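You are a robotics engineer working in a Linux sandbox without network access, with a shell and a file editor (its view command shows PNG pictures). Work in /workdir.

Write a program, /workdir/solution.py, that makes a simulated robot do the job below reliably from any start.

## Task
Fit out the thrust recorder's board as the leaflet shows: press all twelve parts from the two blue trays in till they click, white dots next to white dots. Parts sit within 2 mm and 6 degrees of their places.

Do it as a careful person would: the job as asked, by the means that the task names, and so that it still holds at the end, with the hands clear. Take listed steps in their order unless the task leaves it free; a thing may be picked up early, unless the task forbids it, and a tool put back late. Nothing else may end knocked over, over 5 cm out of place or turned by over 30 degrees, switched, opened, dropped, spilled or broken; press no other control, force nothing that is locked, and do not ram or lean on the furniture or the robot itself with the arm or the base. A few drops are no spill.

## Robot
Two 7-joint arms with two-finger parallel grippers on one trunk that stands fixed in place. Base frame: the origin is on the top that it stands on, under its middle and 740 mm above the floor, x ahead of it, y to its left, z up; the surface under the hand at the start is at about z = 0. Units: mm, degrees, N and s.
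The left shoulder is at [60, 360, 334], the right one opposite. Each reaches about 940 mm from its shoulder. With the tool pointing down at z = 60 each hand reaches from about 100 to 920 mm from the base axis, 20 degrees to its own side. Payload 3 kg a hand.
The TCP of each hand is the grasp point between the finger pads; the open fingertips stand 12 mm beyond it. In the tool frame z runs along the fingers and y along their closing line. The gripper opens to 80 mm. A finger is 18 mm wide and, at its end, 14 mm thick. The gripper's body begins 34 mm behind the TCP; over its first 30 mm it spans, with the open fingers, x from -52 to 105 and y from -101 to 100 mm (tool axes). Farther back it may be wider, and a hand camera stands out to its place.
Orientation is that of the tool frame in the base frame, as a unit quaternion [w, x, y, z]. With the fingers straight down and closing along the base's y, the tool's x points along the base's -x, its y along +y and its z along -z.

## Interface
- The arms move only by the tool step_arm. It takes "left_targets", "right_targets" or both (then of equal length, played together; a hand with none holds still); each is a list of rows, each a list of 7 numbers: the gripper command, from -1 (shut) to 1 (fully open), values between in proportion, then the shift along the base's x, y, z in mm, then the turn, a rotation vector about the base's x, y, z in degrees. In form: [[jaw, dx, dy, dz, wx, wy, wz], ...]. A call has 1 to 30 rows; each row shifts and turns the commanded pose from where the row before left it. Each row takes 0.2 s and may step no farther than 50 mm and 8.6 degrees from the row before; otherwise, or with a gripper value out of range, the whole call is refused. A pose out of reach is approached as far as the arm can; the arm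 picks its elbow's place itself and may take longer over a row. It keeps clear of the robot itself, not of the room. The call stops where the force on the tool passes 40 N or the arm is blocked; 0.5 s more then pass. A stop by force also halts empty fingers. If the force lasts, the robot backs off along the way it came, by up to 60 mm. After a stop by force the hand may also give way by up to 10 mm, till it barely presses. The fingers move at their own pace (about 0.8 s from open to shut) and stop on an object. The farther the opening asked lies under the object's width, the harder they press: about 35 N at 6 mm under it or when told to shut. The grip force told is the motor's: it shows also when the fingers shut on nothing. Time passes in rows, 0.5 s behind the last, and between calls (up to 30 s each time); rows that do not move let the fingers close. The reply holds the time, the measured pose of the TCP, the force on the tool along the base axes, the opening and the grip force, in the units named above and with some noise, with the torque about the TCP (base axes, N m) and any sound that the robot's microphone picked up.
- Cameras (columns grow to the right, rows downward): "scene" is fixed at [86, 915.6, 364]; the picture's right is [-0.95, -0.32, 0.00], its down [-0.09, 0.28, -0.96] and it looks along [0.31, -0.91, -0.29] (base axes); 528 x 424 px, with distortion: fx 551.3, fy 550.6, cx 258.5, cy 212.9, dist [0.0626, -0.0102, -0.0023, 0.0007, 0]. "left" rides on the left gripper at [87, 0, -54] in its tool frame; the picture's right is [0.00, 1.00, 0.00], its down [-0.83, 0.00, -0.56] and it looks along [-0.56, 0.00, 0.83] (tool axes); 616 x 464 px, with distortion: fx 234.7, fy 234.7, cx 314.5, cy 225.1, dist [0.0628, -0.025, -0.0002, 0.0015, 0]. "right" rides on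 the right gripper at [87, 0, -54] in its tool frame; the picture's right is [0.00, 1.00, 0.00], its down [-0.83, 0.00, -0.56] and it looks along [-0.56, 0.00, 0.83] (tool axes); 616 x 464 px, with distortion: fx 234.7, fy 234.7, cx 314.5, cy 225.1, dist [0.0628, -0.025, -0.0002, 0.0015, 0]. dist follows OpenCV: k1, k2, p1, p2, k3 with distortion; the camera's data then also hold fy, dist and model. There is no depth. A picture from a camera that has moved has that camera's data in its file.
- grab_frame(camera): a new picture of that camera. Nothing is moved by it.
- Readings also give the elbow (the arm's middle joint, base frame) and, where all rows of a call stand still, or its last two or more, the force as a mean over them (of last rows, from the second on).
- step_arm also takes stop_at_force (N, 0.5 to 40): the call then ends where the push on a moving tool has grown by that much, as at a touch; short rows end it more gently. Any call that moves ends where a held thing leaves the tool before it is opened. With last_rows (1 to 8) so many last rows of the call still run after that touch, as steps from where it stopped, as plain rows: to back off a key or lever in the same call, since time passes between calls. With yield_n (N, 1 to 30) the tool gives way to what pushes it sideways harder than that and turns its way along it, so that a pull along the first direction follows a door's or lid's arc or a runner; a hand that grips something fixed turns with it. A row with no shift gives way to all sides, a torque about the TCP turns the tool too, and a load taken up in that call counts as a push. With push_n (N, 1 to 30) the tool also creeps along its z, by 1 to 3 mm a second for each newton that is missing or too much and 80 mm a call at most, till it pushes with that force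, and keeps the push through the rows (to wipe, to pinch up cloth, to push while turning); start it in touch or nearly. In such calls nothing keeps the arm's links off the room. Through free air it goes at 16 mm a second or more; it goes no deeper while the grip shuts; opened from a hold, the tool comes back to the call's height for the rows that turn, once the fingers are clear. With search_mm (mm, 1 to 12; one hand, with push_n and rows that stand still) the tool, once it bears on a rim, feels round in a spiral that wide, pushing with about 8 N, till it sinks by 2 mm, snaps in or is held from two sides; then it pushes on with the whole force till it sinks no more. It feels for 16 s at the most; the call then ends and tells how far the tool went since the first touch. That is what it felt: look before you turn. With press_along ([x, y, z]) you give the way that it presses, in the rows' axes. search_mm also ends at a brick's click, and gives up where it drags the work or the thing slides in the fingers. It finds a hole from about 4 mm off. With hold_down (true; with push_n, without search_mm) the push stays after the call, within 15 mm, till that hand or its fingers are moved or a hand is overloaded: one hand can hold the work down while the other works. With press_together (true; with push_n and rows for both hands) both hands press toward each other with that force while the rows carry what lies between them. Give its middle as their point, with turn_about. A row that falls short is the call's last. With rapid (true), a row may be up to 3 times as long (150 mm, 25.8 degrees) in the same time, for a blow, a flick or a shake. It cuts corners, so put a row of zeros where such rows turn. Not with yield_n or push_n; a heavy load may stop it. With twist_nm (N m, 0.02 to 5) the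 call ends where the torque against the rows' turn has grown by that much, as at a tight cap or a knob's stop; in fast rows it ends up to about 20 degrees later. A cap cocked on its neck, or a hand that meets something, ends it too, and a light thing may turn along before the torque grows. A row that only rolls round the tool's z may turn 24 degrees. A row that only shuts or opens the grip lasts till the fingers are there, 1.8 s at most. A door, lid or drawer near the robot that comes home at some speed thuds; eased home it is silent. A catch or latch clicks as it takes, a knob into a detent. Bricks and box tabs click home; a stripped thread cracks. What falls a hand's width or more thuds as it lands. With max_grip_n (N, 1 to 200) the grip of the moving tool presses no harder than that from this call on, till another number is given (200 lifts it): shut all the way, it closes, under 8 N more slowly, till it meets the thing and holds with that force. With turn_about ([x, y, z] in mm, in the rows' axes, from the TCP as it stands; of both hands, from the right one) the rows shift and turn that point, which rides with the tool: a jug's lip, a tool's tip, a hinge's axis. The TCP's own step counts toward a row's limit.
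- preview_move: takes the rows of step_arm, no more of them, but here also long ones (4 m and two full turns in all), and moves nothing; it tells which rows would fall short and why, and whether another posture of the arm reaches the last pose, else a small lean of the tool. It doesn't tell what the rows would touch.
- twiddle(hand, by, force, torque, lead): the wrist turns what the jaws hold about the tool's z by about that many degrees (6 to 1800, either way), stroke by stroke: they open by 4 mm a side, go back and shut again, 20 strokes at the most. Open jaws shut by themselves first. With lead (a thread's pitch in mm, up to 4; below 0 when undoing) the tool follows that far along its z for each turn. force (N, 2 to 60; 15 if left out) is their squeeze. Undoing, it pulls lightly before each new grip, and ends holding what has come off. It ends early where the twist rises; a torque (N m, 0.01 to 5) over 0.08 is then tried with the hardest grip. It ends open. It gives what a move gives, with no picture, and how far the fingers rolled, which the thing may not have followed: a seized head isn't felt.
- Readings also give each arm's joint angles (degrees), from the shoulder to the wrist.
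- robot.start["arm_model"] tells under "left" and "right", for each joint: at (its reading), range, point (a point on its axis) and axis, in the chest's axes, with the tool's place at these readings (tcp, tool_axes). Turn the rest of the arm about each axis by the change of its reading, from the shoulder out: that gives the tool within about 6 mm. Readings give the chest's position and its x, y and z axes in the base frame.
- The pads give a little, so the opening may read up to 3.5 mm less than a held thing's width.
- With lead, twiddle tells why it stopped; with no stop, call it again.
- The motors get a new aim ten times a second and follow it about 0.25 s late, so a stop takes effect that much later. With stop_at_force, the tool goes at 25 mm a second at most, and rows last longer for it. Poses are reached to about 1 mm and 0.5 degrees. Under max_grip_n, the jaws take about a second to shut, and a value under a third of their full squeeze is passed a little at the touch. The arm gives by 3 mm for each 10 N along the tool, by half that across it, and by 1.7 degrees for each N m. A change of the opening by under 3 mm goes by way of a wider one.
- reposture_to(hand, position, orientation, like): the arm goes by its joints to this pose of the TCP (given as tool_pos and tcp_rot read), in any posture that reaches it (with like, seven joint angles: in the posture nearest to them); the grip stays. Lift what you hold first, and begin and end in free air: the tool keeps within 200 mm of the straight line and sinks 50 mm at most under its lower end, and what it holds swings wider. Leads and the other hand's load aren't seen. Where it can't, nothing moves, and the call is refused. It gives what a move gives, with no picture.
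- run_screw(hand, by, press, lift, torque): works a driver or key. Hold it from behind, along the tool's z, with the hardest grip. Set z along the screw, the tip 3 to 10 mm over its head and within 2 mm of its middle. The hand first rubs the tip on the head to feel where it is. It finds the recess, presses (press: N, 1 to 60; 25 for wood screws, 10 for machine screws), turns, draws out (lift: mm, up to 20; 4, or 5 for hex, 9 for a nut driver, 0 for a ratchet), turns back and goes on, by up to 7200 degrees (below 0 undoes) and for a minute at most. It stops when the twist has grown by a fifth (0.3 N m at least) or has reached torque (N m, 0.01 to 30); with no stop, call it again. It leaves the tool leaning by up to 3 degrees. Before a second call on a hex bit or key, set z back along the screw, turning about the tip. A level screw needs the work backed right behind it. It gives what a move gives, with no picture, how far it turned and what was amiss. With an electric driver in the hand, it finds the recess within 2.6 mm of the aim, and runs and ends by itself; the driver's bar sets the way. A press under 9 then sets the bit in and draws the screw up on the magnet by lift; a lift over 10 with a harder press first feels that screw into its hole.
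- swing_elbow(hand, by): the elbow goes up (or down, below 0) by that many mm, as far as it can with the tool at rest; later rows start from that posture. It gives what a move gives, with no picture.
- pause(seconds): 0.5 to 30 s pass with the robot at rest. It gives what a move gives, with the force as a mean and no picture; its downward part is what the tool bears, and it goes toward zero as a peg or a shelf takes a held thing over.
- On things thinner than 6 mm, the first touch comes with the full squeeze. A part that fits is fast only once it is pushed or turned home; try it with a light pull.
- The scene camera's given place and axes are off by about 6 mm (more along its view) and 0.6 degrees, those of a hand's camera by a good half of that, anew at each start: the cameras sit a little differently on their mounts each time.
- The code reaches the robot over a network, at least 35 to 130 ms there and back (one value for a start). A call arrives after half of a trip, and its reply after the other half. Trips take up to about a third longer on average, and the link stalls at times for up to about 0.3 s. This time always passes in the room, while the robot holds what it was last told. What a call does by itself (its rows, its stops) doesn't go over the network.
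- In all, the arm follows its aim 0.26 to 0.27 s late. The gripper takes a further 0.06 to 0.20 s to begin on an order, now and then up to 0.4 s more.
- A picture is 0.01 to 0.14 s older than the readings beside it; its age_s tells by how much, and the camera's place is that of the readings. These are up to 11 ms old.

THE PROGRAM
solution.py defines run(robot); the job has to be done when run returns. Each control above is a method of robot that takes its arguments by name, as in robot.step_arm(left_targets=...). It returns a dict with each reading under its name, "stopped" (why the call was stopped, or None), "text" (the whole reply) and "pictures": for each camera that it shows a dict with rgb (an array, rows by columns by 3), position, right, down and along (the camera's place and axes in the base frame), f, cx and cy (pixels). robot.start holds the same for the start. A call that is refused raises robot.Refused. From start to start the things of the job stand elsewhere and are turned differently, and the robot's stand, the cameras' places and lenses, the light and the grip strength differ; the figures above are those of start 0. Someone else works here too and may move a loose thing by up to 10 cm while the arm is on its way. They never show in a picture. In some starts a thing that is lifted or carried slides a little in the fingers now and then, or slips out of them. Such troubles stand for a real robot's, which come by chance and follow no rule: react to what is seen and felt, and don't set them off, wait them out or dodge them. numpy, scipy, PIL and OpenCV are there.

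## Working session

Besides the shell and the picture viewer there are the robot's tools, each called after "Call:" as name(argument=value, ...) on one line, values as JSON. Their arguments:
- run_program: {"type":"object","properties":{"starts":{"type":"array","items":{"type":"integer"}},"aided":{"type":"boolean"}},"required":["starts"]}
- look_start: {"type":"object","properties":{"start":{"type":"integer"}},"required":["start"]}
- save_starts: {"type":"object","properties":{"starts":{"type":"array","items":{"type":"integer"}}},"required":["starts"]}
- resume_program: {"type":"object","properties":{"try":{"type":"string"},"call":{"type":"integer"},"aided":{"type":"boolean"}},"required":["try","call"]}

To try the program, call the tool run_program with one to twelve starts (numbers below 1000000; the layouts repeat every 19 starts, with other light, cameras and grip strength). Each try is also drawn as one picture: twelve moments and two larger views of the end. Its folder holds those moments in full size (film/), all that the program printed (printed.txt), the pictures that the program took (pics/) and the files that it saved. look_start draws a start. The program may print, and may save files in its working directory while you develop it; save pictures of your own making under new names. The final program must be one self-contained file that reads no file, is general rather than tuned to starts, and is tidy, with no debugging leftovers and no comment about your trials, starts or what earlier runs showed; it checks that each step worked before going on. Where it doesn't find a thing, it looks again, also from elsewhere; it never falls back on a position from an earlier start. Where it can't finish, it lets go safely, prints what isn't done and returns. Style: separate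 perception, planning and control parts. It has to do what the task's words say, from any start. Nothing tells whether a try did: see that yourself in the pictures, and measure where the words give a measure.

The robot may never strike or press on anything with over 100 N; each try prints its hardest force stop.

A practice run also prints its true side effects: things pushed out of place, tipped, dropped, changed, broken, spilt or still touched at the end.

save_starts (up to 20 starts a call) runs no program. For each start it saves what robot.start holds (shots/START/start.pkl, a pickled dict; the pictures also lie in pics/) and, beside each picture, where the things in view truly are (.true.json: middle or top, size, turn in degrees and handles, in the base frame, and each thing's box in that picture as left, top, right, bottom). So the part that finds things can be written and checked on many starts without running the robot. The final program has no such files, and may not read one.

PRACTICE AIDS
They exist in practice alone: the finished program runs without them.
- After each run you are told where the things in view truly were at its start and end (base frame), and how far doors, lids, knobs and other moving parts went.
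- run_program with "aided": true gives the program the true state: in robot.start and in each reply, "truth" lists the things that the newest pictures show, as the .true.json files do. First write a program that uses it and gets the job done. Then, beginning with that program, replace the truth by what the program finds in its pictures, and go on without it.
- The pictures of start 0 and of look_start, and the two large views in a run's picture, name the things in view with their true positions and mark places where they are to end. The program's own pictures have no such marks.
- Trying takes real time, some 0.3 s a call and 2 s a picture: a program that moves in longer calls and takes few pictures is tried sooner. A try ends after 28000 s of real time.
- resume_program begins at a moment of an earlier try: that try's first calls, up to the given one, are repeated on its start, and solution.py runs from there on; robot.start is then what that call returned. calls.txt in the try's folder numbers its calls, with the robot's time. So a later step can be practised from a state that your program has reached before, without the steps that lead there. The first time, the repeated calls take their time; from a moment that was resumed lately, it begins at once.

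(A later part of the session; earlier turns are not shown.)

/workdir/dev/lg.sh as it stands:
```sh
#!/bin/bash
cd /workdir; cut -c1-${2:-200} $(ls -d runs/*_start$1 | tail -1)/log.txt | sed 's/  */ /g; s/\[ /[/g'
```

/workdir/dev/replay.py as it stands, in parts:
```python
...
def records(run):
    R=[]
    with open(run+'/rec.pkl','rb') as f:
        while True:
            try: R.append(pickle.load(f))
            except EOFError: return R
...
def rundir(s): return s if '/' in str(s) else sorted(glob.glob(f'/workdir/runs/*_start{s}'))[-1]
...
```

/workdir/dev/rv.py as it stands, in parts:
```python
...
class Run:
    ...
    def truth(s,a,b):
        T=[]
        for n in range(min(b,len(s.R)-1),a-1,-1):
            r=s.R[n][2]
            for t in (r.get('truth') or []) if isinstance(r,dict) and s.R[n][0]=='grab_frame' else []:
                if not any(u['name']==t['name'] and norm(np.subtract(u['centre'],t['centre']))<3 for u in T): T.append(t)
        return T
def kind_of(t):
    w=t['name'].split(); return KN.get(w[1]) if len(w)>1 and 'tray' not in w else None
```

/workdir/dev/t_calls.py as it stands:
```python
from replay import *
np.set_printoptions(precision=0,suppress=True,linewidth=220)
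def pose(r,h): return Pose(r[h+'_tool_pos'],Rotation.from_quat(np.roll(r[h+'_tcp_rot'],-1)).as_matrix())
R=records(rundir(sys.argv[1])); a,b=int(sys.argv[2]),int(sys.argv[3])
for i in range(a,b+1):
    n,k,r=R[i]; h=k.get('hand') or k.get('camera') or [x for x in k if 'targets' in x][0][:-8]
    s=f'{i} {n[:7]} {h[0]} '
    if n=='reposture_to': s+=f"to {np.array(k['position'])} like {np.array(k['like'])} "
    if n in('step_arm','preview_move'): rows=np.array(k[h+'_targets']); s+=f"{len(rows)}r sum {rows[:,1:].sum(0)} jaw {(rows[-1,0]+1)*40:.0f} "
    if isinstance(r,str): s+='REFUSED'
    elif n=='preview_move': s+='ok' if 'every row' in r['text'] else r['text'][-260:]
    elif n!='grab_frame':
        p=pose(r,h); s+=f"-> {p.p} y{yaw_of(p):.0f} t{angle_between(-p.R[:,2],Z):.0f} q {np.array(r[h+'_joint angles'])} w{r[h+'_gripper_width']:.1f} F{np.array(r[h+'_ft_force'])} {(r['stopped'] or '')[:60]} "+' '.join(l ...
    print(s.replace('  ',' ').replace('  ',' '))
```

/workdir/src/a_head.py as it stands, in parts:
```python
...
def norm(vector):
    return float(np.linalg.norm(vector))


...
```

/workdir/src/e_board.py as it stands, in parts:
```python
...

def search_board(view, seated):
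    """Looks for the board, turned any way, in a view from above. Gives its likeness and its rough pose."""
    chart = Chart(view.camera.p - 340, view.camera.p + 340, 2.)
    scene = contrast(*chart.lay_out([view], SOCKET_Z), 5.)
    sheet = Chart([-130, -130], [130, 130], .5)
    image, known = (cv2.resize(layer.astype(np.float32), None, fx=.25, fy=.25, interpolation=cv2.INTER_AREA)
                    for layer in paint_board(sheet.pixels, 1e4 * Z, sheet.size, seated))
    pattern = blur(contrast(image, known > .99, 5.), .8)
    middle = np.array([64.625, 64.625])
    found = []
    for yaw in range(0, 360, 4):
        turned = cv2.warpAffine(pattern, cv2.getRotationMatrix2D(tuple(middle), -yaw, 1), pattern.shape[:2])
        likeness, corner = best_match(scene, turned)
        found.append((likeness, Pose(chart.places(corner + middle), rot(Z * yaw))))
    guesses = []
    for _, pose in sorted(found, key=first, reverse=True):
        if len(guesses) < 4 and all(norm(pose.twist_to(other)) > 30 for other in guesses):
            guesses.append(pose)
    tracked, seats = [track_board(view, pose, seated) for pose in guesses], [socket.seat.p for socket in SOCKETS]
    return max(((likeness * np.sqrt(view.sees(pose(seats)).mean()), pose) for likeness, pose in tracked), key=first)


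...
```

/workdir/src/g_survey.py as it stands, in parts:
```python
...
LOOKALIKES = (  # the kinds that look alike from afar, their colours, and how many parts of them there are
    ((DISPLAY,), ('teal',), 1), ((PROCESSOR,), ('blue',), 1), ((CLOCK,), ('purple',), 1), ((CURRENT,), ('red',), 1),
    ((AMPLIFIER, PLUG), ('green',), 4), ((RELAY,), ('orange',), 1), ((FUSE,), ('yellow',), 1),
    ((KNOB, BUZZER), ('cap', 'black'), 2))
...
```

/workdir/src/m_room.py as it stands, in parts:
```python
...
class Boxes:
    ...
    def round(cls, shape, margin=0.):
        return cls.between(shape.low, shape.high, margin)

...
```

Call:
run_program(starts=[151,170,189,208,157,176,160,179,166,169,153,167], aided=true)

```text
start 151: the program ran to its end; ended at 271 s after 264 calls; force stops 0; side effects: none; picture: runs/027_start151/film.png
truly, at the start (base frame, mm): recorder carrier board middle [394.0, 240.0, 18.0], turned -106.0 degrees; blue processor module middle [500.0, 499.0, 6.0], turned 90.0 degrees; green amplifier module middle [522.0, 567.0, 5.0], turned 100.0 degrees; red current module middle [330.0, -29.0, 10.0], turned 46.0 degrees; purple clock module middle [352.0, 562.0, 10.0], turned -158.0 degrees; teal display module middle [373.0, 485.0, 10.0], turned 26.0 degrees; orange relay middle [379.0, -11.0, 14.0], turned 93.0 degrees; black buzzer middle [125.0, 506.0, 8.0], turned 106.0 degrees; yellow fuse middle [267.0, 233.0, 9.0], turned 121.0 degrees; green terminal plug middle [316.0, -114.0, 10.0], turned 100.0 degrees; green terminal plug middle [244.0, 493.0, 10.0], turned -68.0 degrees; silver menu knob middle [235.0, 273.0, 8.0], turned 73.0 degrees; thrust recorder leaflet middle [615.0, 240.0, 133.0], turned -90.0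 degrees; blue module tray middle [365.0, 495.0, 7.0], turned -90.0 degrees; blue parts tray middle [353.0, -23.0, 7.0], turned -93.0 degrees; teal junior t-shirt middle [366.0, 800.0, 38.0]
truly, at the end (base frame, mm): recorder carrier board middle [394.0, 240.0, 18.0], turned -106.0 degrees; blue processor module middle [500.0, 499.0, 6.0], turned 90.0 degrees; green amplifier module middle [522.0, 567.0, 5.0], turned 100.0 degrees; green amplifier module middle [152.0, -28.0, 5.0], turned -30.0 degrees; red current module middle [330.0, -29.0, 10.0], turned 46.0 degrees; purple clock module middle [352.0, 562.0, 10.0], turned -158.0 degrees; teal display module middle [373.0, 485.0, 10.0], turned 26.0 degrees; orange relay middle [379.0, -11.0, 14.0], turned 93.0 degrees; black buzzer middle [125.0, 506.0, 8.0], turned 106.0 degrees; yellow fuse middle [267.0, 233.0, 9.0], turned 121.0 degrees; green terminal plug middle [316.0, -114.0, 10.0], turned 100.0 degrees; green terminal plug middle [244.0, 493.0, 10.0], turned -68.0 degrees; silver menu knob middle [235.0, 273.0, 8.0], turned 73.0 degrees; yellow duster middle [341.0, -344.0, 17.0]; blue parts tray middle [353.0, -23.0, 7.0], turned -93.0 degrees
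not done: THRUST, TORQUE, FUSE, CURRENT, CLOCK, CPU, RELAY, BUZZER, DISPLAY, MOTOR, POWER, MENU

start 170: the program ran to its end; ended at 283 s after 272 calls; force stops 1, the hardest at 40 N; side effects: none; picture: runs/027_start170/film.png
truly, at the start (base frame, mm): recorder carrier board middle [394.0, 240.0, 18.0], turned -106.0 degrees; blue processor module middle [500.0, 499.0, 6.0], turned 90.0 degrees; green amplifier module middle [522.0, 567.0, 5.0], turned 100.0 degrees; green amplifier module middle [152.0, -28.0, 5.0], turned -30.0 degrees; red current module middle [330.0, -29.0, 10.0], turned 46.0 degrees; purple clock module middle [352.0, 562.0, 10.0], turned -158.0 degrees; teal display module middle [373.0, 485.0, 10.0], turned 26.0 degrees; orange relay middle [379.0, -11.0, 14.0], turned 93.0 degrees; black buzzer middle [125.0, 506.0, 8.0], turned 106.0 degrees; yellow fuse middle [267.0, 233.0, 9.0], turned 121.0 degrees; green terminal plug middle [316.0, -114.0, 10.0], turned 100.0 degrees; green terminal plug middle [244.0, 493.0, 10.0], turned -68.0 degrees; silver menu knob middle [235.0, 273.0, 8.0], turned 73.0 degrees; thrust recorder leaflet middle [615.0, 240.0, 133.0], turned -90.0 degrees; blue module tray middle [365.0, 495.0, 7.0], turned -90.0 degrees; teal junior t-shirt middle [366.0, 800.0, 38.0]
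truly, at the end (base frame, mm): recorder carrier board middle [394.0, 240.0, 18.0], turned -106.0 degrees; blue processor module middle [500.0, 499.0, 6.0], turned 90.0 degrees; green amplifier module middle [522.0, 567.0, 5.0], turned 100.0 degrees; green amplifier module middle [152.0, -28.0, 5.0], turned -30.0 degrees; red current module middle [330.0, -29.0, 10.0], turned 46.0 degrees; purple clock module middle [352.0, 562.0, 10.0], turned -158.0 degrees; teal display module middle [373.0, 485.0, 10.0], turned 26.0 degrees; orange relay middle [379.0, -11.0, 14.0], turned 93.0 degrees; black buzzer middle [125.0, 506.0, 8.0], turned 106.0 degrees; yellow fuse middle [267.0, 233.0, 9.0], turned 121.0 degrees; green terminal plug middle [316.0, -114.0, 10.0], turned 100.0 degrees; green terminal plug middle [244.0, 493.0, 10.0], turned -68.0 degrees; silver menu knob middle [235.0, 273.0, 8.0], turned 73.0 degrees; blue module tray middle [365.0, 495.0, 7.0], turned -90.0 degrees; teal junior t-shirt middle [366.0, 800.0, 38.0]; white laundry tub middle [360.0, 810.0, 35.0], turned 0.0 degrees
not done: THRUST, TORQUE, FUSE, CURRENT, CLOCK, CPU, RELAY, BUZZER, DISPLAY, MOTOR, POWER, MENU

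start 189: the program ran to its end; ended at 285 s after 272 calls; force stops 0; side effects: none; picture: runs/027_start189/film.png
truly, at the start (base frame, mm): recorder carrier board middle [394.0, 240.0, 18.0], turned -106.0 degrees; blue processor module middle [500.0, 499.0, 6.0], turned 90.0 degrees; green amplifier module middle [522.0, 566.0, 5.0], turned 100.0 degrees; green amplifier module middle [152.0, -28.0, 5.0], turned -30.0 degrees; red current module middle [330.0, -29.0, 10.0], turned 46.0 degrees; purple clock module middle [353.0, 562.0, 10.0], turned -158.0 degrees; teal display module middle [373.0, 485.0, 10.0], turned 26.0 degrees; orange relay middle [379.0, -12.0, 14.0], turned 93.0 degrees; black buzzer middle [126.0, 506.0, 8.0], turned 106.0 degrees; yellow fuse middle [267.0, 233.0, 9.0], turned 120.0 degrees; green terminal plug middle [315.0, -114.0, 10.0], turned 100.0 degrees; green terminal plug middle [244.0, 493.0, 10.0], turned -68.0 degrees; silver menu knob middle [235.0, 273.0, 8.0], turned 73.0 degrees; blue module tray middle [365.0, 495.0, 7.0], turned -90.0 degrees; thrust recorder leaflet middle [615.0, 240.0, 133.0], turned -90.0 degrees; blue parts tray middle [353.0, -23.0, 7.0], turned -93.0 degrees
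truly, at the end (base frame, mm): recorder carrier board middle [394.0, 240.0, 18.0], turned -106.0 degrees; blue processor module middle [500.0, 499.0, 6.0], turned 90.0 degrees; green amplifier module middle [522.0, 566.0, 5.0], turned 100.0 degrees; green amplifier module middle [152.0, -28.0, 5.0], turned -30.0 degrees; red current module middle [330.0, -29.0, 10.0], turned 46.0 degrees; purple clock module middle [353.0, 562.0, 10.0], turned -158.0 degrees; teal display module middle [373.0, 485.0, 10.0], turned 26.0 degrees; orange relay middle [379.0, -12.0, 14.0], turned 93.0 degrees; black buzzer middle [126.0, 506.0, 8.0], turned 106.0 degrees; yellow fuse middle [267.0, 233.0, 9.0], turned 120.0 degrees; green terminal plug middle [315.0, -114.0, 10.0], turned 100.0 degrees; green terminal plug middle [244.0, 493.0, 10.0], turned -68.0 degrees; silver menu knob middle [235.0, 273.0, 8.0], turned 73.0 degrees; blue module tray middle [365.0, 495.0, 7.0], turned -90.0 degrees; teal junior t-shirt middle [366.0, 799.0, 38.0]; white laundry tub middle [360.0, 810.0, 35.0], turned 0.0 degrees
not done: THRUST, TORQUE, FUSE, CURRENT, CLOCK, CPU, RELAY, BUZZER, DISPLAY, MOTOR, POWER, MENU

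start 208: the program ran to its end; ended at 280 s after 272 calls; force stops 0; side effects: none; picture: runs/027_start208/film.png
truly, at the start (base frame, mm): recorder carrier board middle [394.0, 240.0, 18.0], turned -106.0 degrees; blue processor module middle [500.0, 499.0, 6.0], turned 90.0 degrees; green amplifier module middle [522.0, 567.0, 5.0], turned 100.0 degrees; green amplifier module middle [152.0, -28.0, 5.0], turned -30.0 degrees; red current module middle [330.0, -29.0, 10.0], turned 46.0 degrees; purple clock module middle [352.0, 562.0, 10.0], turned -158.0 degrees; teal display module middle [373.0, 485.0, 10.0], turned 26.0 degrees; orange relay middle [379.0, -11.0, 14.0], turned 93.0 degrees; yellow fuse middle [267.0, 233.0, 9.0], turned 121.0 degrees; green terminal plug middle [316.0, -114.0, 10.0], turned 100.0 degrees; green terminal plug middle [244.0, 493.0, 10.0], turned -68.0 degrees; silver menu knob middle [235.0, 273.0, 8.0], turned 73.0 degrees; blue module tray middle [365.0, 495.0, 7.0], turned -90.0 degrees; thrust recorder leaflet middle [615.0, 240.0, 133.0], turned -90.0 degrees; blue parts tray middle [353.0, -23.0, 7.0], turned -93.0 degrees; teal junior t-shirt middle [366.0, 800.0, 38.0]
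truly, at the end (base frame, mm): recorder carrier board middle [394.0, 240.0, 18.0], turned -106.0 degrees; blue processor module middle [500.0, 499.0, 6.0], turned 90.0 degrees; green amplifier module middle [522.0, 567.0, 5.0], turned 100.0 degrees; green amplifier module middle [152.0, -28.0, 5.0], turned -30.0 degrees; red current module middle [330.0, -29.0, 10.0], turned 46.0 degrees; purple clock module middle [352.0, 562.0, 10.0], turned -158.0 degrees; teal display module middle [373.0, 485.0, 10.0], turned 26.0 degrees; orange relay middle [379.0, -11.0, 14.0], turned 93.0 degrees; black buzzer middle [125.0, 506.0, 8.0], turned 106.0 degrees; yellow fuse middle [267.0, 233.0, 9.0], turned 121.0 degrees; green terminal plug middle [316.0, -114.0, 10.0], turned 100.0 degrees; green terminal plug middle [244.0, 493.0, 10.0], turned -68.0 degrees; silver menu knob middle [235.0, 273.0, 8.0], turned 73.0 degrees; blue module tray middle [365.0, 495.0, 7.0], turned -90.0 degrees; teal junior t-shirt middle [366.0, 800.0, 38.0]; white laundry tub middle [360.0, 810.0, 35.0], turned 0.0 degrees
not done: THRUST, TORQUE, FUSE, CURRENT, CLOCK, CPU, RELAY, BUZZER, DISPLAY, MOTOR, POWER, MENU

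start 157: the program ran to its end; ended at 265 s after 268 calls; force stops 0; side effects: none; picture: runs/027_start157/film.png
truly, at the start (base frame, mm): recorder carrier board middle [378.0, -159.0, 18.0], turned -69.0 degrees; blue processor module middle [120.0, 144.0, 6.0], turned -59.0 degrees; green amplifier module middle [319.0, 100.0, 9.0], turned -105.0 degrees; green amplifier module middle [175.0, -250.0, 5.0], turned -15.0 degrees; red current module middle [178.0, -341.0, 6.0], turned -148.0 degrees; purple clock module middle [322.0, 5.0, 10.0], turned -124.0 degrees; teal display module middle [161.0, 18.0, 6.0], turned -15.0 degrees; orange relay middle [212.0, -195.0, 10.0], turned 6.0 degrees; black buzzer middle [426.0, 60.0, 12.0], turned -66.0 degrees; yellow fuse middle [397.0, -405.0, 6.0], turned 136.0 degrees; green terminal plug middle [207.0, -82.0, 6.0], turned 66.0 degrees; green terminal plug middle [416.0, 25.0, 10.0], turned -48.0 degrees; silver menu knob middle [418.0, -354.0, 12.0], turned -91.0 degrees; thrust recorder leaflet middle [602.0, -140.0, 133.0], turned -89.0 degrees; blue parts tray middle [360.0, -432.0, 7.0], turned -89.0 degrees; yellow duster middle [341.0, -744.0, 17.0]
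truly, at the end (base frame, mm): recorder carrier board middle [378.0, -159.0, 18.0], turned -69.0 degrees; blue processor module middle [120.0, 144.0, 6.0], turned -59.0 degrees; green amplifier module middle [319.0, 100.0, 9.0], turned -105.0 degrees; green amplifier module middle [175.0, -250.0, 5.0], turned -15.0 degrees; red current module middle [178.0, -341.0, 6.0], turned -148.0 degrees; purple clock module middle [322.0, 5.0, 10.0], turned -124.0 degrees; teal display module middle [161.0, 18.0, 6.0], turned -15.0 degrees; orange relay middle [212.0, -195.0, 10.0], turned 6.0 degrees; black buzzer middle [426.0, 60.0, 12.0], turned -66.0 degrees; yellow fuse middle [397.0, -405.0, 6.0], turned 136.0 degrees; green terminal plug middle [207.0, -82.0, 6.0], turned 66.0 degrees; green terminal plug middle [416.0, 25.0, 10.0], turned -48.0 degrees; silver menu knob middle [418.0, -354.0, 12.0], turned -91.0 degrees; yellow duster middle [341.0, -744.0, 17.0]; blue parts tray middle [360.0, -432.0, 7.0], turned -89.0 degrees
not done: THRUST, TORQUE, FUSE, CURRENT, CLOCK, CPU, RELAY, BUZZER, DISPLAY, MOTOR, POWER, MENU

start 176: the program ran to its end; ended at 289 s after 267 calls; force stops 0; side effects: none; picture: runs/027_start176/film.png
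truly, at the start (base frame, mm): recorder carrier board middle [378.0, -159.0, 18.0], turned -69.0 degrees; blue processor module middle [120.0, 144.0, 6.0], turned -59.0 degrees; green amplifier module middle [319.0, 100.0, 9.0], turned -105.0 degrees; red current module middle [178.0, -341.0, 6.0], turned -148.0 degrees; purple clock module middle [322.0, 5.0, 10.0], turned -124.0 degrees; teal display module middle [161.0, 18.0, 6.0], turned -15.0 degrees; orange relay middle [212.0, -195.0, 10.0], turned 6.0 degrees; black buzzer middle [426.0, 60.0, 12.0], turned -66.0 degrees; yellow fuse middle [397.0, -405.0, 6.0], turned 136.0 degrees; green terminal plug middle [207.0, -82.0, 6.0], turned 66.0 degrees; green terminal plug middle [416.0, 25.0, 10.0], turned -48.0 degrees; silver menu knob middle [418.0, -354.0, 12.0], turned -91.0 degrees; thrust recorder leaflet middle [602.0, -140.0, 133.0], turned -89.0 degrees; blue parts tray middle [360.0, -432.0, 7.0], turned -89.0 degrees; blue module tray middle [365.0, 95.0, 7.0], turned -90.0 degrees; yellow duster middle [341.0, -744.0, 17.0]
truly, at the end (base frame, mm): recorder carrier board middle [378.0, -159.0, 18.0], turned -69.0 degrees; blue processor module middle [120.0, 144.0, 6.0], turned -59.0 degrees; green amplifier module middle [319.0, 100.0, 9.0], turned -105.0 degrees; green amplifier module middle [175.0, -250.0, 5.0], turned -15.0 degrees; red current module middle [178.0, -341.0, 6.0], turned -148.0 degrees; purple clock module middle [322.0, 5.0, 10.0], turned -124.0 degrees; teal display module middle [161.0, 18.0, 6.0], turned -15.0 degrees; orange relay middle [212.0, -195.0, 10.0], turned 6.0 degrees; black buzzer middle [426.0, 60.0, 12.0], turned -66.0 degrees; yellow fuse middle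 [397.0, -405.0, 6.0], turned 136.0 degrees; green terminal plug middle [207.0, -82.0, 6.0], turned 66.0 degrees; green terminal plug middle [416.0, 25.0, 10.0], turned -48.0 degrees; silver menu knob middle [418.0, -354.0, 12.0], turned -91.0 degrees; yellow duster middle [341.0, -744.0, 17.0]; blue parts tray middle [360.0, -432.0, 7.0], turned -89.0 degrees
not done: THRUST, TORQUE, FUSE, CURRENT, CLOCK, CPU, RELAY, BUZZER, DISPLAY, MOTOR, POWER, MENU

start 160: the program ran to its end; ended at 269 s after 271 calls; force stops 0; side effects: none; picture: runs/027_start160/film.png
truly, at the start (base frame, mm): recorder carrier board middle [362.0, -73.0, 18.0], turned -94.0 degrees; blue processor module middle [186.0, 6.0, 6.0], turned -170.0 degrees; green amplifier module middle [380.0, 281.0, 9.0], turned -108.0 degrees; green amplifier module middle [280.0, -238.0, 9.0], turned -177.0 degrees; red current module middle [452.0, -415.0, 6.0], turned 56.0 degrees; purple clock module middle [199.0, -143.0, 6.0], turned -53.0 degrees; teal display module middle [107.0, 161.0, 6.0], turned -23.0 degrees; orange relay middle [398.0, -274.0, 14.0], turned 116.0 degrees; black buzzer middle [245.0, 112.0, 12.0], turned 43.0 degrees; yellow fuse middle [220.0, -227.0, 6.0], turned -80.0 degrees; green terminal plug middle [180.0, -241.0, 6.0], turned 67.0 degrees; green terminal plug middle [176.0, -58.0, 6.0], turned -143.0 degrees; silver menu knob middle [488.0, -365.0, 8.0], turned 175.0 degrees; thrust recorder leaflet middle [563.0, -96.0, 133.0], turned -92.0 degrees; yellow duster middle [291.0, -644.0, 17.0]; blue parts tray middle [315.0, -315.0, 7.0], turned -90.0 degrees
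truly, at the end (base frame, mm): recorder carrier board middle [362.0, -73.0, 18.0], turned -94.0 degrees; blue processor module middle [186.0, 6.0, 6.0], turned -170.0 degrees; green amplifier module middle [380.0, 281.0, 9.0], turned -108.0 degrees; green amplifier module middle [280.0, -238.0, 9.0], turned -177.0 degrees; red current module middle [452.0, -415.0, 6.0], turned 56.0 degrees; purple clock module middle [199.0, -143.0, 6.0], turned -53.0 degrees; teal display module middle [107.0, 161.0, 6.0], turned -23.0 degrees; orange relay middle [398.0, -274.0, 14.0], turned 116.0 degrees; black buzzer middle [245.0, 112.0, 12.0], turned 43.0 degrees; yellow fuse middle [220.0, -227.0, 6.0], turned -80.0 degrees; green terminal plug middle [180.0, -241.0, 6.0], turned 67.0 degrees; green terminal plug middle [176.0, -58.0, 6.0], turned -143.0 degrees; silver menu knob middle [488.0, -365.0, 8.0], turned 175.0 degrees; yellow duster middle [291.0, -644.0, 17.0]; blue parts tray middle [315.0, -315.0, 7.0], turned -90.0 degrees
not done: THRUST, TORQUE, FUSE, CURRENT, CLOCK, CPU, RELAY, BUZZER, DISPLAY, MOTOR, POWER, MENU

start 179: the program ran to its end; ended at 267 s after 269 calls; force stops 0; side effects: none; picture: runs/027_start179/film.png
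truly, at the start (base frame, mm): recorder carrier board middle [362.0, -73.0, 18.0], turned -94.0 degrees; blue processor module middle [186.0, 6.0, 6.0], turned -170.0 degrees; green amplifier module middle [380.0, 281.0, 9.0], turned -108.0 degrees; green amplifier module middle [280.0, -238.0, 9.0], turned -177.0 degrees; red current module middle [452.0, -415.0, 6.0], turned 56.0 degrees; purple clock module middle [199.0, -143.0, 6.0], turned -53.0 degrees; teal display module middle [107.0, 161.0, 6.0], turned -23.0 degrees; orange relay middle [398.0, -274.0, 14.0], turned 116.0 degrees; black buzzer middle [245.0, 112.0, 12.0], turned 43.0 degrees; yellow fuse middle [220.0, -227.0, 6.0], turned -80.0 degrees; green terminal plug middle [180.0, -241.0, 6.0], turned 67.0 degrees; green terminal plug middle [176.0, -58.0, 6.0], turned -143.0 degrees; silver menu knob middle [488.0, -365.0, 8.0], turned 175.0 degrees; thrust recorder leaflet middle [563.0, -96.0, 133.0], turned -92.0 degrees; blue parts tray middle [315.0, -315.0, 7.0], turned -90.0 degrees; blue module tray middle [315.0, 195.0, 7.0], turned -90.0 degrees
truly, at the end (base frame, mm): recorder carrier board middle [362.0, -73.0, 18.0], turned -94.0 degrees; blue processor module middle [186.0, 6.0, 6.0], turned -170.0 degrees; green amplifier module middle [380.0, 281.0, 9.0], turned -108.0 degrees; green amplifier module middle [280.0, -238.0, 9.0], turned -177.0 degrees; red current module middle [452.0, -415.0, 6.0], turned 56.0 degrees; purple clock module middle [199.0, -143.0, 6.0], turned -53.0 degrees; teal display module middle [107.0, 161.0, 6.0], turned -23.0 degrees; orange relay middle [398.0, -274.0, 14.0], turned 116.0 degrees; black buzzer middle [245.0, 112.0, 12.0], turned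 43.0 degrees; yellow fuse middle [220.0, -227.0, 6.0], turned -80.0 degrees; green terminal plug middle [180.0, -241.0, 6.0], turned 67.0 degrees; green terminal plug middle [176.0, -58.0, 6.0], turned -143.0 degrees; silver menu knob middle [488.0, -365.0, 8.0], turned 175.0 degrees; yellow duster middle [291.0, -644.0, 17.0]; blue parts tray middle [315.0, -315.0, 7.0], turned -90.0 degrees
not done: THRUST, TORQUE, FUSE, CURRENT, CLOCK, CPU, RELAY, BUZZER, DISPLAY, MOTOR, POWER, MENU

start 166: the program ran to its end; ended at 270 s after 267 calls; force stops 0; side effects: none; picture: runs/027_start166/film.png
truly, at the start (base frame, mm): recorder carrier board middle [365.0, 90.0, 18.0], turned -90.0 degrees; blue processor module middle [207.0, 152.0, 6.0], turned -99.0 degrees; green amplifier module middle [373.0, 344.0, 9.0], turned 22.0 degrees; green amplifier module middle [504.0, -206.0, 5.0], turned 8.0 degrees; red current module middle [368.0, -128.0, 10.0], turned -92.0 degrees; purple clock module middle [201.0, 102.0, 6.0], turned -2.0 degrees; teal display module middle [429.0, 369.0, 10.0], turned 6.0 degrees; orange relay middle [179.0, 2.0, 10.0], turned -33.0 degrees; yellow fuse middle [472.0, 53.0, 9.0], turned -3.0 degrees; green terminal plug middle [471.0, 129.0, 6.0], turned -28.0 degrees; green terminal plug middle [471.0, 177.0, 6.0], turned 65.0 degrees; blue module tray middle [365.0, 345.0, 7.0], turned -90.0 degrees; thrust recorder leaflet middle [606.0, 78.0, 133.0], turned -90.0 degrees; teal junior t-shirt middle [366.0, 649.0, 38.0]; blue parts tray middle [365.0, -165.0, 7.0], turned -90.0 degrees
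truly, at the end (base frame, mm): recorder carrier board middle [365.0, 90.0, 18.0], turned -90.0 degrees; blue processor module middle [207.0, 152.0, 6.0], turned -99.0 degrees; green amplifier module middle [373.0, 344.0, 9.0], turned 22.0 degrees; green amplifier module middle [504.0, -206.0, 5.0], turned 8.0 degrees; red current module middle [368.0, -128.0, 10.0], turned -92.0 degrees; purple clock module middle [201.0, 102.0, 6.0], turned -2.0 degrees; teal display module middle [429.0, 369.0, 10.0], turned 6.0 degrees; orange relay middle [179.0, 2.0, 10.0], turned -33.0 degrees; black buzzer middle [198.0, 374.0, 8.0], turned 177.0 degrees; yellow fuse middle [472.0, 53.0, 9.0], turned -3.0 degrees; green terminal plug middle [471.0, 129.0, 6.0], turned -28.0 degrees; green terminal plug middle [471.0, 177.0, 6.0], turned 65.0 degrees; silver menu knob middle [221.0, -15.0, 8.0], turned -135.0 degrees; yellow duster middle [341.0, -494.0, 17.0]; blue parts tray middle [365.0, -165.0, 7.0], turned -90.0 degrees
not done: THRUST, TORQUE, FUSE, CURRENT, CLOCK, CPU, RELAY, BUZZER, DISPLAY, MOTOR, POWER, MENU

start 169: the program ran to its end; ended at 330 s after 318 calls; force stops 0; side effects: none; picture: runs/027_start169/film.png
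truly, at the start (base frame, mm): recorder carrier board middle [292.0, -79.0, 18.0], turned -159.0 degrees; blue processor module middle [305.0, 287.0, 10.0], turned -21.0 degrees; green amplifier module middle [378.0, 119.0, 9.0], turned 142.0 degrees; green amplifier module middle [287.0, -230.0, 9.0], turned 167.0 degrees; purple clock module middle [306.0, 246.0, 10.0], turned -176.0 degrees; teal display module middle [184.0, 85.0, 6.0], turned 66.0 degrees; orange relay middle [404.0, -459.0, 10.0], turned -151.0 degrees; yellow fuse middle [442.0, -211.0, 9.0], turned -24.0 degrees; green terminal plug middle [324.0, -441.0, 6.0], turned 94.0 degrees; green terminal plug middle [426.0, 72.0, 6.0], turned 28.0 degrees; silver menu knob middle [237.0, -223.0, 12.0], turned -92.0 degrees; thrust recorder leaflet middle [565.0, -60.0, 133.0], turned -90.0 degrees; blue parts tray middle [315.0, -315.0, 7.0], turned -90.0 degrees; yellow duster middle [291.0, -644.0, 17.0]
truly, at the end (base frame, mm): recorder carrier board middle [204.0, -74.0, 18.0], turned -157.0 degrees; blue processor module middle [305.0, 287.0, 10.0], turned -21.0 degrees; green amplifier module middle [378.0, 119.0, 9.0], turned 142.0 degrees; green amplifier module middle [287.0, -230.0, 9.0], turned 167.0 degrees; red current module middle [225.0, -392.0, 10.0], turned -142.0 degrees; purple clock module middle [306.0, 246.0, 10.0], turned -176.0 degrees; teal display module middle [184.0, 85.0, 6.0], turned 66.0 degrees; orange relay middle [404.0, -459.0, 10.0], turned -151.0 degrees; black buzzer middle [263.0, 181.0, 12.0], turned 11.0 degrees; yellow fuse middle [442.0, -211.0, 9.0], turned -24.0 degrees; green terminal plug middle [324.0, -441.0, 6.0], turned 94.0 degrees; green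 terminal plug middle [426.0, 72.0, 6.0], turned 28.0 degrees; silver menu knob middle [237.0, -223.0, 12.0], turned -92.0 degrees; yellow duster middle [291.0, -644.0, 17.0]; blue parts tray middle [315.0, -315.0, 7.0], turned -90.0 degrees
not done: THRUST, TORQUE, FUSE, CURRENT, CLOCK, CPU, RELAY, BUZZER, DISPLAY, MOTOR, POWER, MENU

start 153: the program ran to its end; ended at 302 s after 271 calls; force stops 1, the hardest at 40 N; side effects: none; picture: runs/027_start153/film.png
truly, at the start (base frame, mm): recorder carrier board middle [338.0, -80.0, 18.0], turned -3.0 degrees; blue processor module middle [278.0, 114.0, 10.0], turned -102.0 degrees; green amplifier module middle [323.0, 277.0, 9.0], turned -118.0 degrees; green amplifier module middle [450.0, -302.0, 9.0], turned 127.0 degrees; red current module middle [352.0, -407.0, 10.0], turned 108.0 degrees; purple clock module middle [312.0, 346.0, 6.0], turned -42.0 degrees; teal display module middle [200.0, 267.0, 6.0], turned 147.0 degrees; orange relay middle [238.0, -359.0, 10.0], turned 2.0 degrees; black buzzer middle [462.0, 286.0, 11.0], turned -166.0 degrees; yellow fuse middle [478.0, -59.0, 9.0], turned -121.0 degrees; green terminal plug middle [271.0, 45.0, 6.0], turned -155.0 degrees; green terminal plug middle [316.0, 190.0, 10.0], turned 34.0 degrees; silver menu knob middle [275.0, -305.0, 12.0], turned -3.0 degrees; thrust recorder leaflet middle [611.0, -32.0, 133.0], turned -91.0 degrees; blue parts tray middle [365.0, -315.0, 7.0], turned -90.0 degrees; blue module tray middle [365.0, 195.0, 7.0], turned -90.0 degrees
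truly, at the end (base frame, mm): recorder carrier board middle [338.0, -80.0, 18.0], turned -3.0 degrees; blue processor module middle [278.0, 114.0, 10.0], turned -102.0 degrees; green amplifier module middle [323.0, 277.0, 9.0], turned -118.0 degrees; green amplifier module middle [450.0, -302.0, 9.0], turned 127.0 degrees; red current module middle [352.0, -407.0, 10.0], turned 108.0 degrees; purple clock module middle [312.0, 346.0, 6.0], turned -42.0 degrees; teal display module middle [200.0, 267.0, 6.0], turned 147.0 degrees; orange relay middle [238.0, -359.0, 10.0], turned 2.0 degrees; black buzzer middle [462.0, 286.0, 11.0], turned -166.0 degrees; yellow fuse middle [478.0, -59.0, 9.0], turned -121.0 degrees; green terminal plug middle [271.0, 45.0, 6.0], turned -155.0 degrees; green terminal plug middle [316.0, 190.0, 10.0], turned 34.0 degrees; silver menu knob middle [275.0, -305.0, 12.0], turned -3.0 degrees; yellow duster middle [341.0, -644.0, 17.0]; blue parts tray middle [365.0, -315.0, 7.0], turned -90.0 degrees
not done: THRUST, TORQUE, FUSE, CURRENT, CLOCK, CPU, RELAY, BUZZER, DISPLAY, MOTOR, POWER, MENU

start 167: the program ran to its end; ended at 279 s after 270 calls; force stops 0; side effects: none; picture: runs/027_start167/film.png
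truly, at the start (base frame, mm): recorder carrier board middle [362.0, 103.0, 18.0], turned -6.0 degrees; blue processor module middle [300.0, 439.0, 10.0], turned 50.0 degrees; green amplifier module middle [520.0, 413.0, 5.0], turned -9.0 degrees; green amplifier module middle [388.0, -133.0, 9.0], turned 176.0 degrees; red current module middle [381.0, -51.0, 10.0], turned -76.0 degrees; purple clock module middle [310.0, 242.0, 6.0], turned -75.0 degrees; teal display module middle [464.0, 233.0, 6.0], turned 21.0 degrees; orange relay middle [501.0, -144.0, 10.0], turned 97.0 degrees; black buzzer middle [248.0, 483.0, 8.0], turned 41.0 degrees; yellow fuse middle [278.0, -60.0, 6.0], turned -57.0 degrees; green terminal plug middle [351.0, -193.0, 10.0], turned 37.0 degrees; green terminal plug middle [222.0, 245.0, 6.0], turned 141.0 degrees; silver menu knob middle [315.0, -262.0, 8.0], turned 140.0 degrees; thrust recorder leaflet middle [615.0, 140.0, 133.0], turned -90.0 degrees; blue parts tray middle [365.0, -115.0, 7.0], turned -90.0 degrees; yellow duster middle [341.0, -444.0, 17.0]
truly, at the end (base frame, mm): recorder carrier board middle [362.0, 103.0, 18.0], turned -6.0 degrees; blue processor module middle [300.0, 439.0, 10.0], turned 50.0 degrees; green amplifier module middle [520.0, 413.0, 5.0], turned -9.0 degrees; green amplifier module middle [388.0, -133.0, 9.0], turned 176.0 degrees; red current module middle [381.0, -51.0, 10.0], turned -76.0 degrees; purple clock module middle [310.0, 242.0, 6.0], turned -75.0 degrees; teal display module middle [464.0, 233.0, 6.0], turned 21.0 degrees; orange relay middle [501.0, -144.0, 10.0], turned 97.0 degrees; black buzzer middle [248.0, 483.0, 8.0], turned 41.0 degrees; yellow fuse middle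 [278.0, -60.0, 6.0], turned -57.0 degrees; green terminal plug middle [351.0, -193.0, 10.0], turned 37.0 degrees; green terminal plug middle [222.0, 245.0, 6.0], turned 141.0 degrees; silver menu knob middle [315.0, -262.0, 8.0], turned 140.0 degrees; yellow duster middle [341.0, -444.0, 17.0]; blue parts tray middle [365.0, -115.0, 7.0], turned -90.0 degrees
not done: THRUST, TORQUE, FUSE, CURRENT, CLOCK, CPU, RELAY, BUZZER, DISPLAY, MOTOR, POWER, MENU
```

Call:
resume_program(try="026_start162", call=168, aided=true)

```text
start 162: the program crashed; ended at 239 s after 0 calls; force stops 0; side effects: none; picture: runs/028_start162/film.png
truly, at the start (base frame, mm): recorder carrier board middle [392.0, -9.0, 18.0], turned -87.0 degrees; blue processor module middle [210.0, 84.0, 6.0], turned 123.0 degrees; green amplifier module middle [256.0, 26.0, 5.0], turned -88.0 degrees; green amplifier module middle [387.0, -353.0, 9.0], turned 147.0 degrees; red current module middle [358.0, -215.0, 10.0], turned 84.0 degrees; purple clock module middle [395.0, 249.0, 10.0], turned -103.0 degrees; teal display module middle [516.0, 289.0, 6.0], turned -28.0 degrees; orange relay middle [289.0, -264.0, 14.0], turned -20.0 degrees; black buzzer middle [293.0, 339.0, 12.0], turned 67.0 degrees; yellow fuse middle [216.0, -193.0, 9.0], turned 10.0 degrees; green terminal plug middle [234.0, -229.0, 6.0], turned -146.0 degrees; green terminal plug middle [275.0, 239.0, 10.0], turned 96.0 degrees; silver menu knob middle [325.0, -172.0, 12.0], turned -168.0 degrees; thrust recorder leaflet middle [615.0, 26.0, 133.0], turned -92.0 degrees; blue parts tray middle [365.0, -265.0, 7.0], turned -90.0 degrees; blue module tray middle [365.0, 245.0, 7.0], turned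 -90.0 degrees
truly, at the end (base frame, mm): recorder carrier board middle [392.0, -9.0, 18.0], turned -87.0 degrees; blue processor module middle [210.0, 84.0, 6.0], turned 123.0 degrees; green amplifier module middle [256.0, 26.0, 5.0], turned -88.0 degrees; green amplifier module middle [272.0, -92.0, 5.0], turned -177.0 degrees; red current module middle [358.0, -215.0, 10.0], turned 84.0 degrees; purple clock module middle [395.0, 249.0, 10.0], turned -103.0 degrees; teal display module middle [516.0, 289.0, 6.0], turned -28.0 degrees; orange relay middle [289.0, -264.0, 14.0], turned -20.0 degrees; black buzzer middle [293.0, 339.0, 12.0], turned 67.0 degrees; yellow fuse middle [216.0, -193.0, 9.0], turned 10.0 degrees; green terminal plug middle [234.0, -229.0, 6.0], turned -146.0 degrees; green terminal plug middle [275.0, 239.0, 10.0], turned 96.0 degrees; silver menu knob middle [325.0, -172.0, 12.0], turned -168.0 degrees
Traceback (most recent call last):
  File "solution.py", line 2944, in run
    try: _run(SPY)
         ~~~~^^^^^
  File "solution.py", line 2841, in run
    fitter = Fitter(robot)
  File "solution.py", line 2557, in __init__
    self.hands = Hands(robot, self.scene)
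                 ~~~~~^^^^^^^^^^^^^^^^^^^
  File "solution.py", line 2268, in __init__
    self.arms = {hand: Arm(robot, hand, readings, self.sounds) for hand in SHOULDERS}
                       ~~~^^^^^^^^^^^^^^^^^^^^^^^^^^^^^^^^^^^^
  File "solution.py", line 2042, in __init__
    self.eye = self.pose.inv() @ camera_of(robot.start['pictures'][name])
                                           ~~~~~~~~~~~~~~~~~~~~~~~^^^^^^
KeyError: 'left'
```

```bash
cd /workdir; for s in 151 170 189 208 157 176 160 179 166 169 153 167; do echo "== $s"; dev/lg.sh $s 150 | grep "search_board\|calibrate\|SETBACK\|stop row\|REFUSED\| stop " | grep -v TOUCH | cut -c1-170 | awk '!a[$3 $4 $5]++' | sed 's/search_board //; s/\[-2[0-9. -]*\] board//' | tr '\n' '|'; echo; done
```

```text
== 151
 19 0.36 [396. 238. 0.] -107 | 19 0.16 [233. 128. 0.] -22 | 48 calibrate 5 views [91.46 -0.95 -58.81]  [394.09 239.67 0.43] -105.8 misfit 0.91 (5s)| 89 calibrate 6 views [92.59 -0.98 -56.38]  [394.07 239.58 0.25] -105.7 misfit 1.08 (6s)|
== 170
 19 0.26 [213. 219. 0.] 118 | 19 0.20 [565. -273. 0.] -120 | 29 0.21 [561. -387. 0.] -116 | 29 0.36 [394. 237. 0.] -106 | 62 stop row 8 (left hand): the force on the tool passed its limit at 40 N (the readings are from after the stop)| 64 calibrate 6 views [85.21 2.79 -50.53]  [394.2 239.74 0.37] -105.7 misfit 1.26 (6s)| 100 calibrate 5 views [83.47 1.71 -50.5 ]  [394.21 239.72 0.46] -105.7 misfit 1.04 (5s)|
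== 189
 19 0.21 [222. 213. 0.] 128 | 19 0.15 [393. -241. 0.] -6 | 29 0.15 [577. -8. 0.] -147 | 29 0.34 [391. 237. 0.] -105 | 64 calibrate 6 views [87.28 2.57 -55.55]  [394.39 239.53 0.29] -105.7 misfit 1.13 (5s)| 100 calibrate 5 views [83.6 -1.15 -51.24]  [394.16 239.56 0.42] -105.7 misfit 1.03 (5s)|
== 208
 19 0.26 [185. 244. 0.] 76 | 19 0.17 [232. 133. 0.] -21 | 29 0.16 [569. 12. 0.] -152 | 29 0.35 [393. 235. 0.] -106 | 64 calibrate 6 views [87.29 3.61 -53.28]  [394.07 239.68 0.35] -105.7 misfit 0.88 (6s)| 100 calibrate 5 views [88.45 0.81 -58.94]  [394.21 239.7 0.32] -105.6 misfit 0.93 (5s)|
== 157
 19 0.16 [584. 275. 0.] -151 | 19 0.37 [376. -162. 0.] -69 | 51 calibrate 6 views [89.6 4.11 -62.29]  [377.7 -158.79 0.38] -69.2 misfit 1.09 (5s)| 92 calibrate 6 views [87.16 -1.54 -56.65]  [377.64 -158.86 0.56] -69.4 misfit 1.29 (6s)|
== 176
 19 0.18 [409. -113. 0.] 110 | 19 0.41 [378. -155. 0.] -69 | 51 calibrate 6 views [87.54 -4. -53.92]  [377.61 -158.68 0.29] -69.3 misfit 0.89 (6s)| 91 calibrate 6 views [89.72 -0.63 -52.16]  [377.66 -158.53 0.2 ] -69.2 misfit 1.42 (6s)|
== 160
 20 0.35 [363. -73. 0.] -94 | 20 0.38 [365. -75. 0.] -94 | 52 calibrate 6 views [87.33 3.13 -49.25]  [362.14 -72.84 0.27] -94.0 misfit 1.03 (6s)| 93 calibrate 6 views [87.14 2.2 -53.55]  [362.21 -72.9 0.11] -94.0 misfit 1.25 (6s)|
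== 179
 19 0.40 [362. -78. 0.] -95 | 19 0.39 [359. -75. 0.] -95 | 51 calibrate 6 views [84.89 2.1 -56.27]  [362.3 -73.01 0.23] -94.1 misfit 1.43 (5s)| 92 calibrate 6 views [87.31 3.03 -51.59]  [362.24 -72.82 0.4 ] -94.1 misfit 1.20 (5s)|
== 166
 21 0.35 [369. 89. 0.] -90 | 21 0.43 [362. 84. 0.] -90 | 53 calibrate 6 views [85.48 3. -57.53]  [364.95 89.9 0.36] -90.0 misfit 1.26 (5s)| 93 calibrate 6 views [90.54 1.21 -52.91]  [364.91 89.88 0.21] -90.0 misfit 1.24 (6s)|
== 169
 20 0.47 [295. -85. 0.] -159 | 20 0.37 [288. -77. 0.] -160 | 62 0.46 [203. -70. 0.] -157 | 87 REFUSED reposture_to it found no way there; nothing moved| 97 calibrate 5 views [86.15 -1.62 -56.64]  [204.21 -73.84 0.41] -156.8 misfit 0.86 (6s)| 144 calibrate 6 views [88.48 2.26 -51.93]  [204.27 -73.94 0.47] -156.9 misfit 1.17 (5s)|
== 153
 20 0.47 [335. -77. 0.] -3 | 20 0.36 [339. -83. 0.] -3 | 53 stop row 8 (right hand): the force on the tool passed its limit at 40 N (the readings are from after the stop)| 55 calibrate 6 views [89.16 3.35 -56.91]  [338.18 -80.32 0.49] -2.9 misfit 0.92 (5s)| 95 calibrate 6 views [89.47 -1.38 -58.3 ]  [338.06 -80.37 0.16] -3.0 misfit 0.98 (5s)|
== 167
 20 0.38 [364. 104. 0.] -5 | 20 0.51 [356. 106. 0.] -5 | 55 calibrate 6 views [82.75 -1.3 -53.59]  [361.5 102.88 0.3 ] -5.8 misfit 0.82 (6s)| 97 calibrate 6 views [88.98 -0.16 -52.73]  [361.57 102.87 0.42] -5.8 misfit 1.00 (6s)|
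```

```bash
cd /workdir/dev; export OMP_NUM_THREADS=1; cat > sv_1.py <<'EOF'
"""which true parts each logged survey missed"""
from rv import *
for run in sys.argv[1:]:
    r=Run(run); T=[t for t in r.truth(0,10**6) if kind_of(t)]
    lines=[r.L[i+1] for i,l in enumerate(r.L) if 'note_all' in l]; s=run+': '
    for l in lines:
        C=[(m[0],np.array([int(m[1]),int(m[2])]),m[3]=='') for m in re.findall(r'(\w{4})\[(-?\d+), (-?\d+)\](\??)',l)]
        for t in T:
            k=kind_of(t); g=[x[0][0].name[:4] for x in LOOKALIKES if k in x[0]][0]
            c=[c for c in C if c[0]==g and norm(c[1]-t['centre'][:2])<10]
            if not c: s+=f"MISS {k.name[:4]}{np.round(t['centre'][:2]).astype(int).tolist()} "
            elif not c[0][2]: s+=f"weak {k.name[:4]} "
        s+='| '
    print(s)
EOF
python3 sv_1.py 151 170 189 208 157 176 160 179 166 169 153 167
```

```text
151: | | | | | 
170: | | | | | 
189: | | | | | 
208: | | | | | 
157: | weak buzz | weak buzz | | | 
176: | | weak buzz | weak buzz | weak buzz | 
160: | | | weak buzz | | 
179: | weak buzz | | | weak buzz | 
166: | | | | weak buzz | 
169: weak fuse | | | | | 
153: | | weak buzz | | | 
167: | | | | weak buzz | 
```

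```bash
cd /workdir; for d in runs/02[3567]_start*; do grep -A2 "passed its limit" $d/log.txt | grep -v "^--" | grep -v "passed its" | awk -v d=$d 'NR%2==1{print d, $0}' | cut -c1-140; done; cd dev; python3 t_calls.py 170 59 65; python3 t_calls.py 189 59 65; python3 - <<'EOF'
from replay import *
R=records(rundir(170)); print(R[62][2]['text'][:900])
EOF
```

```text
runs/023_start116  933 swing [ 64.   2.  -0. 158.  -0.  21. -25.] off [-12.   0.  12.  -0.  -1.   0.   1.] 
runs/023_start117   51 feel_table_height 0.50 
runs/023_start118  590 fit_grip [-0.   0.2 -0.8 -0.  -0.   0.4] marks [499, -154] TRUE d[ 0.5 -0.5 -0.7] dyaw 0 tilt 0 
runs/023_start118  682 swing [ 83.  -2. -25. 163.  -3.  19. -29.] off [-18.   0.  18.   0.   2.  -0.  -1.] 
runs/023_start118  771 press False h10.4 [364.6  54.   38.4] y0 t0 10.4/5 11.7/2 side [-0.4 -0.9] F [1. 1.] 
runs/023_start118  802 fit_grip [ 0.  -0.  -0.4  0.1  0.   0.1] marks [-125, -114] TRUE d[-0.3  0.9 -1.3] dyaw -0 tilt 8 
runs/023_start118  893 fit_grip [-0.   0.1 -1.9  0.  -0.1 -0.3] marks [497, -151] TRUE d[-0.2  0.8  0.4] dyaw -0 tilt 11 
runs/023_start118 1021 swing [ 79.  -2. -21. 163.  -3.  20. -29.] off [-16.   0.  16.   0.   2.  -0.  -1.] 
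runs/023_start118 1127 fit_grip [ 0.   0.2 -0.3  0.   0.  -0.2] marks [531, -170] TRUE d[-0.2  0.5  1.8] dyaw 0 tilt 10 
runs/023_start125   94 feel_table_height 0.20 
runs/023_start127  388    heard: snap
runs/026_start134   54 feel_table_height 0.60 
runs/026_start148   96 feel_table_height 0.40 
runs/026_start148  597    heard: snap
runs/026_start161  781 press False h1.5 [282.5 110.8  35.3] y-183 t0 6.9/1 6.1/0 5.6/1 4.7/4 3.7/5 3.4/7 3.3/9 3.1/12 1.5/0 1.5/0 side [0.1 
runs/027_start153   55 feel_table_height 0.70 
runs/027_start170   64 feel_table_height 0.60 
59 preview l 3r sum [ -0. -0. -74. -0. 0. 0.] jaw 0 ok
60 step_ar l 3r sum [ -0. -0. -32. -0. 0. 0.] jaw 0 -> [398. 249. 78.] y-106 t0 q [-56. 14. 64. 160. -45. 18. -55.] w0.0 F[ 0. -0. 0.] 
61 step_ar l 3r sum [ -0. 1. -25. 0. 0. -0.] jaw 0 -> [397. 251. 53.] y-106 t0 q [-44. 19. 49. 158. -58. 17. -46.] w0.0 F[ 0. -0. -0.] 
62 step_ar l 8r sum [ 0. 0. -22. 0. 0. 0.] jaw 0 -> [398. 251. 37.] y-106 t0 q [-39. 22. 42. 156. -65. 16. -40.] w0.0 F[ 0. -0. -0.] stopped in row 8 (left hand): the force on the tool passed i 
63 step_ar l 2r sum [0. 0. 0. 0. 0. 0.] jaw 0 -> [398. 251. 37.] y-106 t0 q [-39. 22. 42. 156. -65. 16. -40.] w0.0 F[-0. -0. -0.] 
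64 step_ar l 6r sum [ 0. 0. 42. 0. 0. 0.] jaw 0 -> [397. 252. 79.] y-106 t0 q [-57. 13. 64. 161. -42. 18. -58.] w0.0 F[-0. 0. 0.] 
65 preview l 1r sum [ 0. 0. 31. 0. 0. 0.] jaw 0 ok
59 preview l 3r sum [ -0. 0. -74. 0. -0. 0.] jaw 0 ok
60 step_ar l 3r sum [ -0. 0. -32. 0. -0. 0.] jaw 0 -> [395. 250. 79.] y-105 t0 q [-58. 14. 65. 161. -45. 18. -55.] w0.0 F[-1. -0. 0.] 
61 step_ar l 3r sum [ 0. 0. -26. -0. 0. -0.] jaw 0 -> [395. 250. 52.] y-105 t0 q [-44. 19. 48. 158. -59. 16. -45.] w0.0 F[-1. -0. -1.] 
62 step_ar l 8r sum [ 0. 0. -22. 0. 0. 0.] jaw 0 -> [395. 251. 37.] y-105 t0 q [-39. 22. 42. 156. -66. 16. -40.] w0.0 F[ 0. -1. 0.] stopped in row 7 (left hand): the force on the tool changed 
63 step_ar l 2r sum [0. 0. 0. 0. 0. 0.] jaw 0 -> [395. 251. 37.] y-105 t0 q [-39. 22. 42. 156. -66. 16. -39.] w0.0 F[-1. 0. 0.] 
64 step_ar l 6r sum [-0. 0. 42. 0. 0. 0.] jaw 0 -> [396. 251. 78.] y-105 t0 q [-56. 13. 64. 161. -43. 17. -57.] w0.0 F[ 0. 0. -0.] 
65 preview l 1r sum [ 0. 0. 32. 0. 0. 0.] jaw 0 ok
t: 72.8
left_tool_pos: [397.5, 251.0, 36.9]
left_tcp_rot: [0.0, 0.797, 0.605, 0.0]
left_ft_force: [0.4, -0.3, -0.1]
left_torque: [0.03, 0.0, -0.04]
left_gripper_width: 0.0
left_gripper_force: 0.1
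left_joint angles: [-38.9, 22.5, 42.1, 155.8, -65.1, 16.5, -40.4]
left_elbow: [230.3, 429.0, 600.6]
right_tool_pos: [348.9, -350.0, 660.7]
right_tcp_rot: [-0.001, 0.0, 1.0, 0.003]
right_ft_force: [-0.3, -0.3, 0.5]
right_torque: [-0.02, 0.0, -0.01]
right_gripper_width: 80.1
right_gripper_force: 0.0
right_joint angles: [2.2, -35.7, -0.3, 102.2, 0.2, 113.7, 2.1]
right_elbow: [-56.8, -365.7, 637.7]
left joints allow a turn about the tool's z of: [170.0, -250.0]
chest position: [0.0, 0.0, 334.0]
chest axes: [[1.0, 0.0, 0.0], [0.0, 1.0, 0.0], [0.0, 0.0, 1.0]]
stops so far: 1, the hardest at 40 N
stopped in row 8 (left hand): the force on the tool passed its limit at 40 N (the readings are from after t
```

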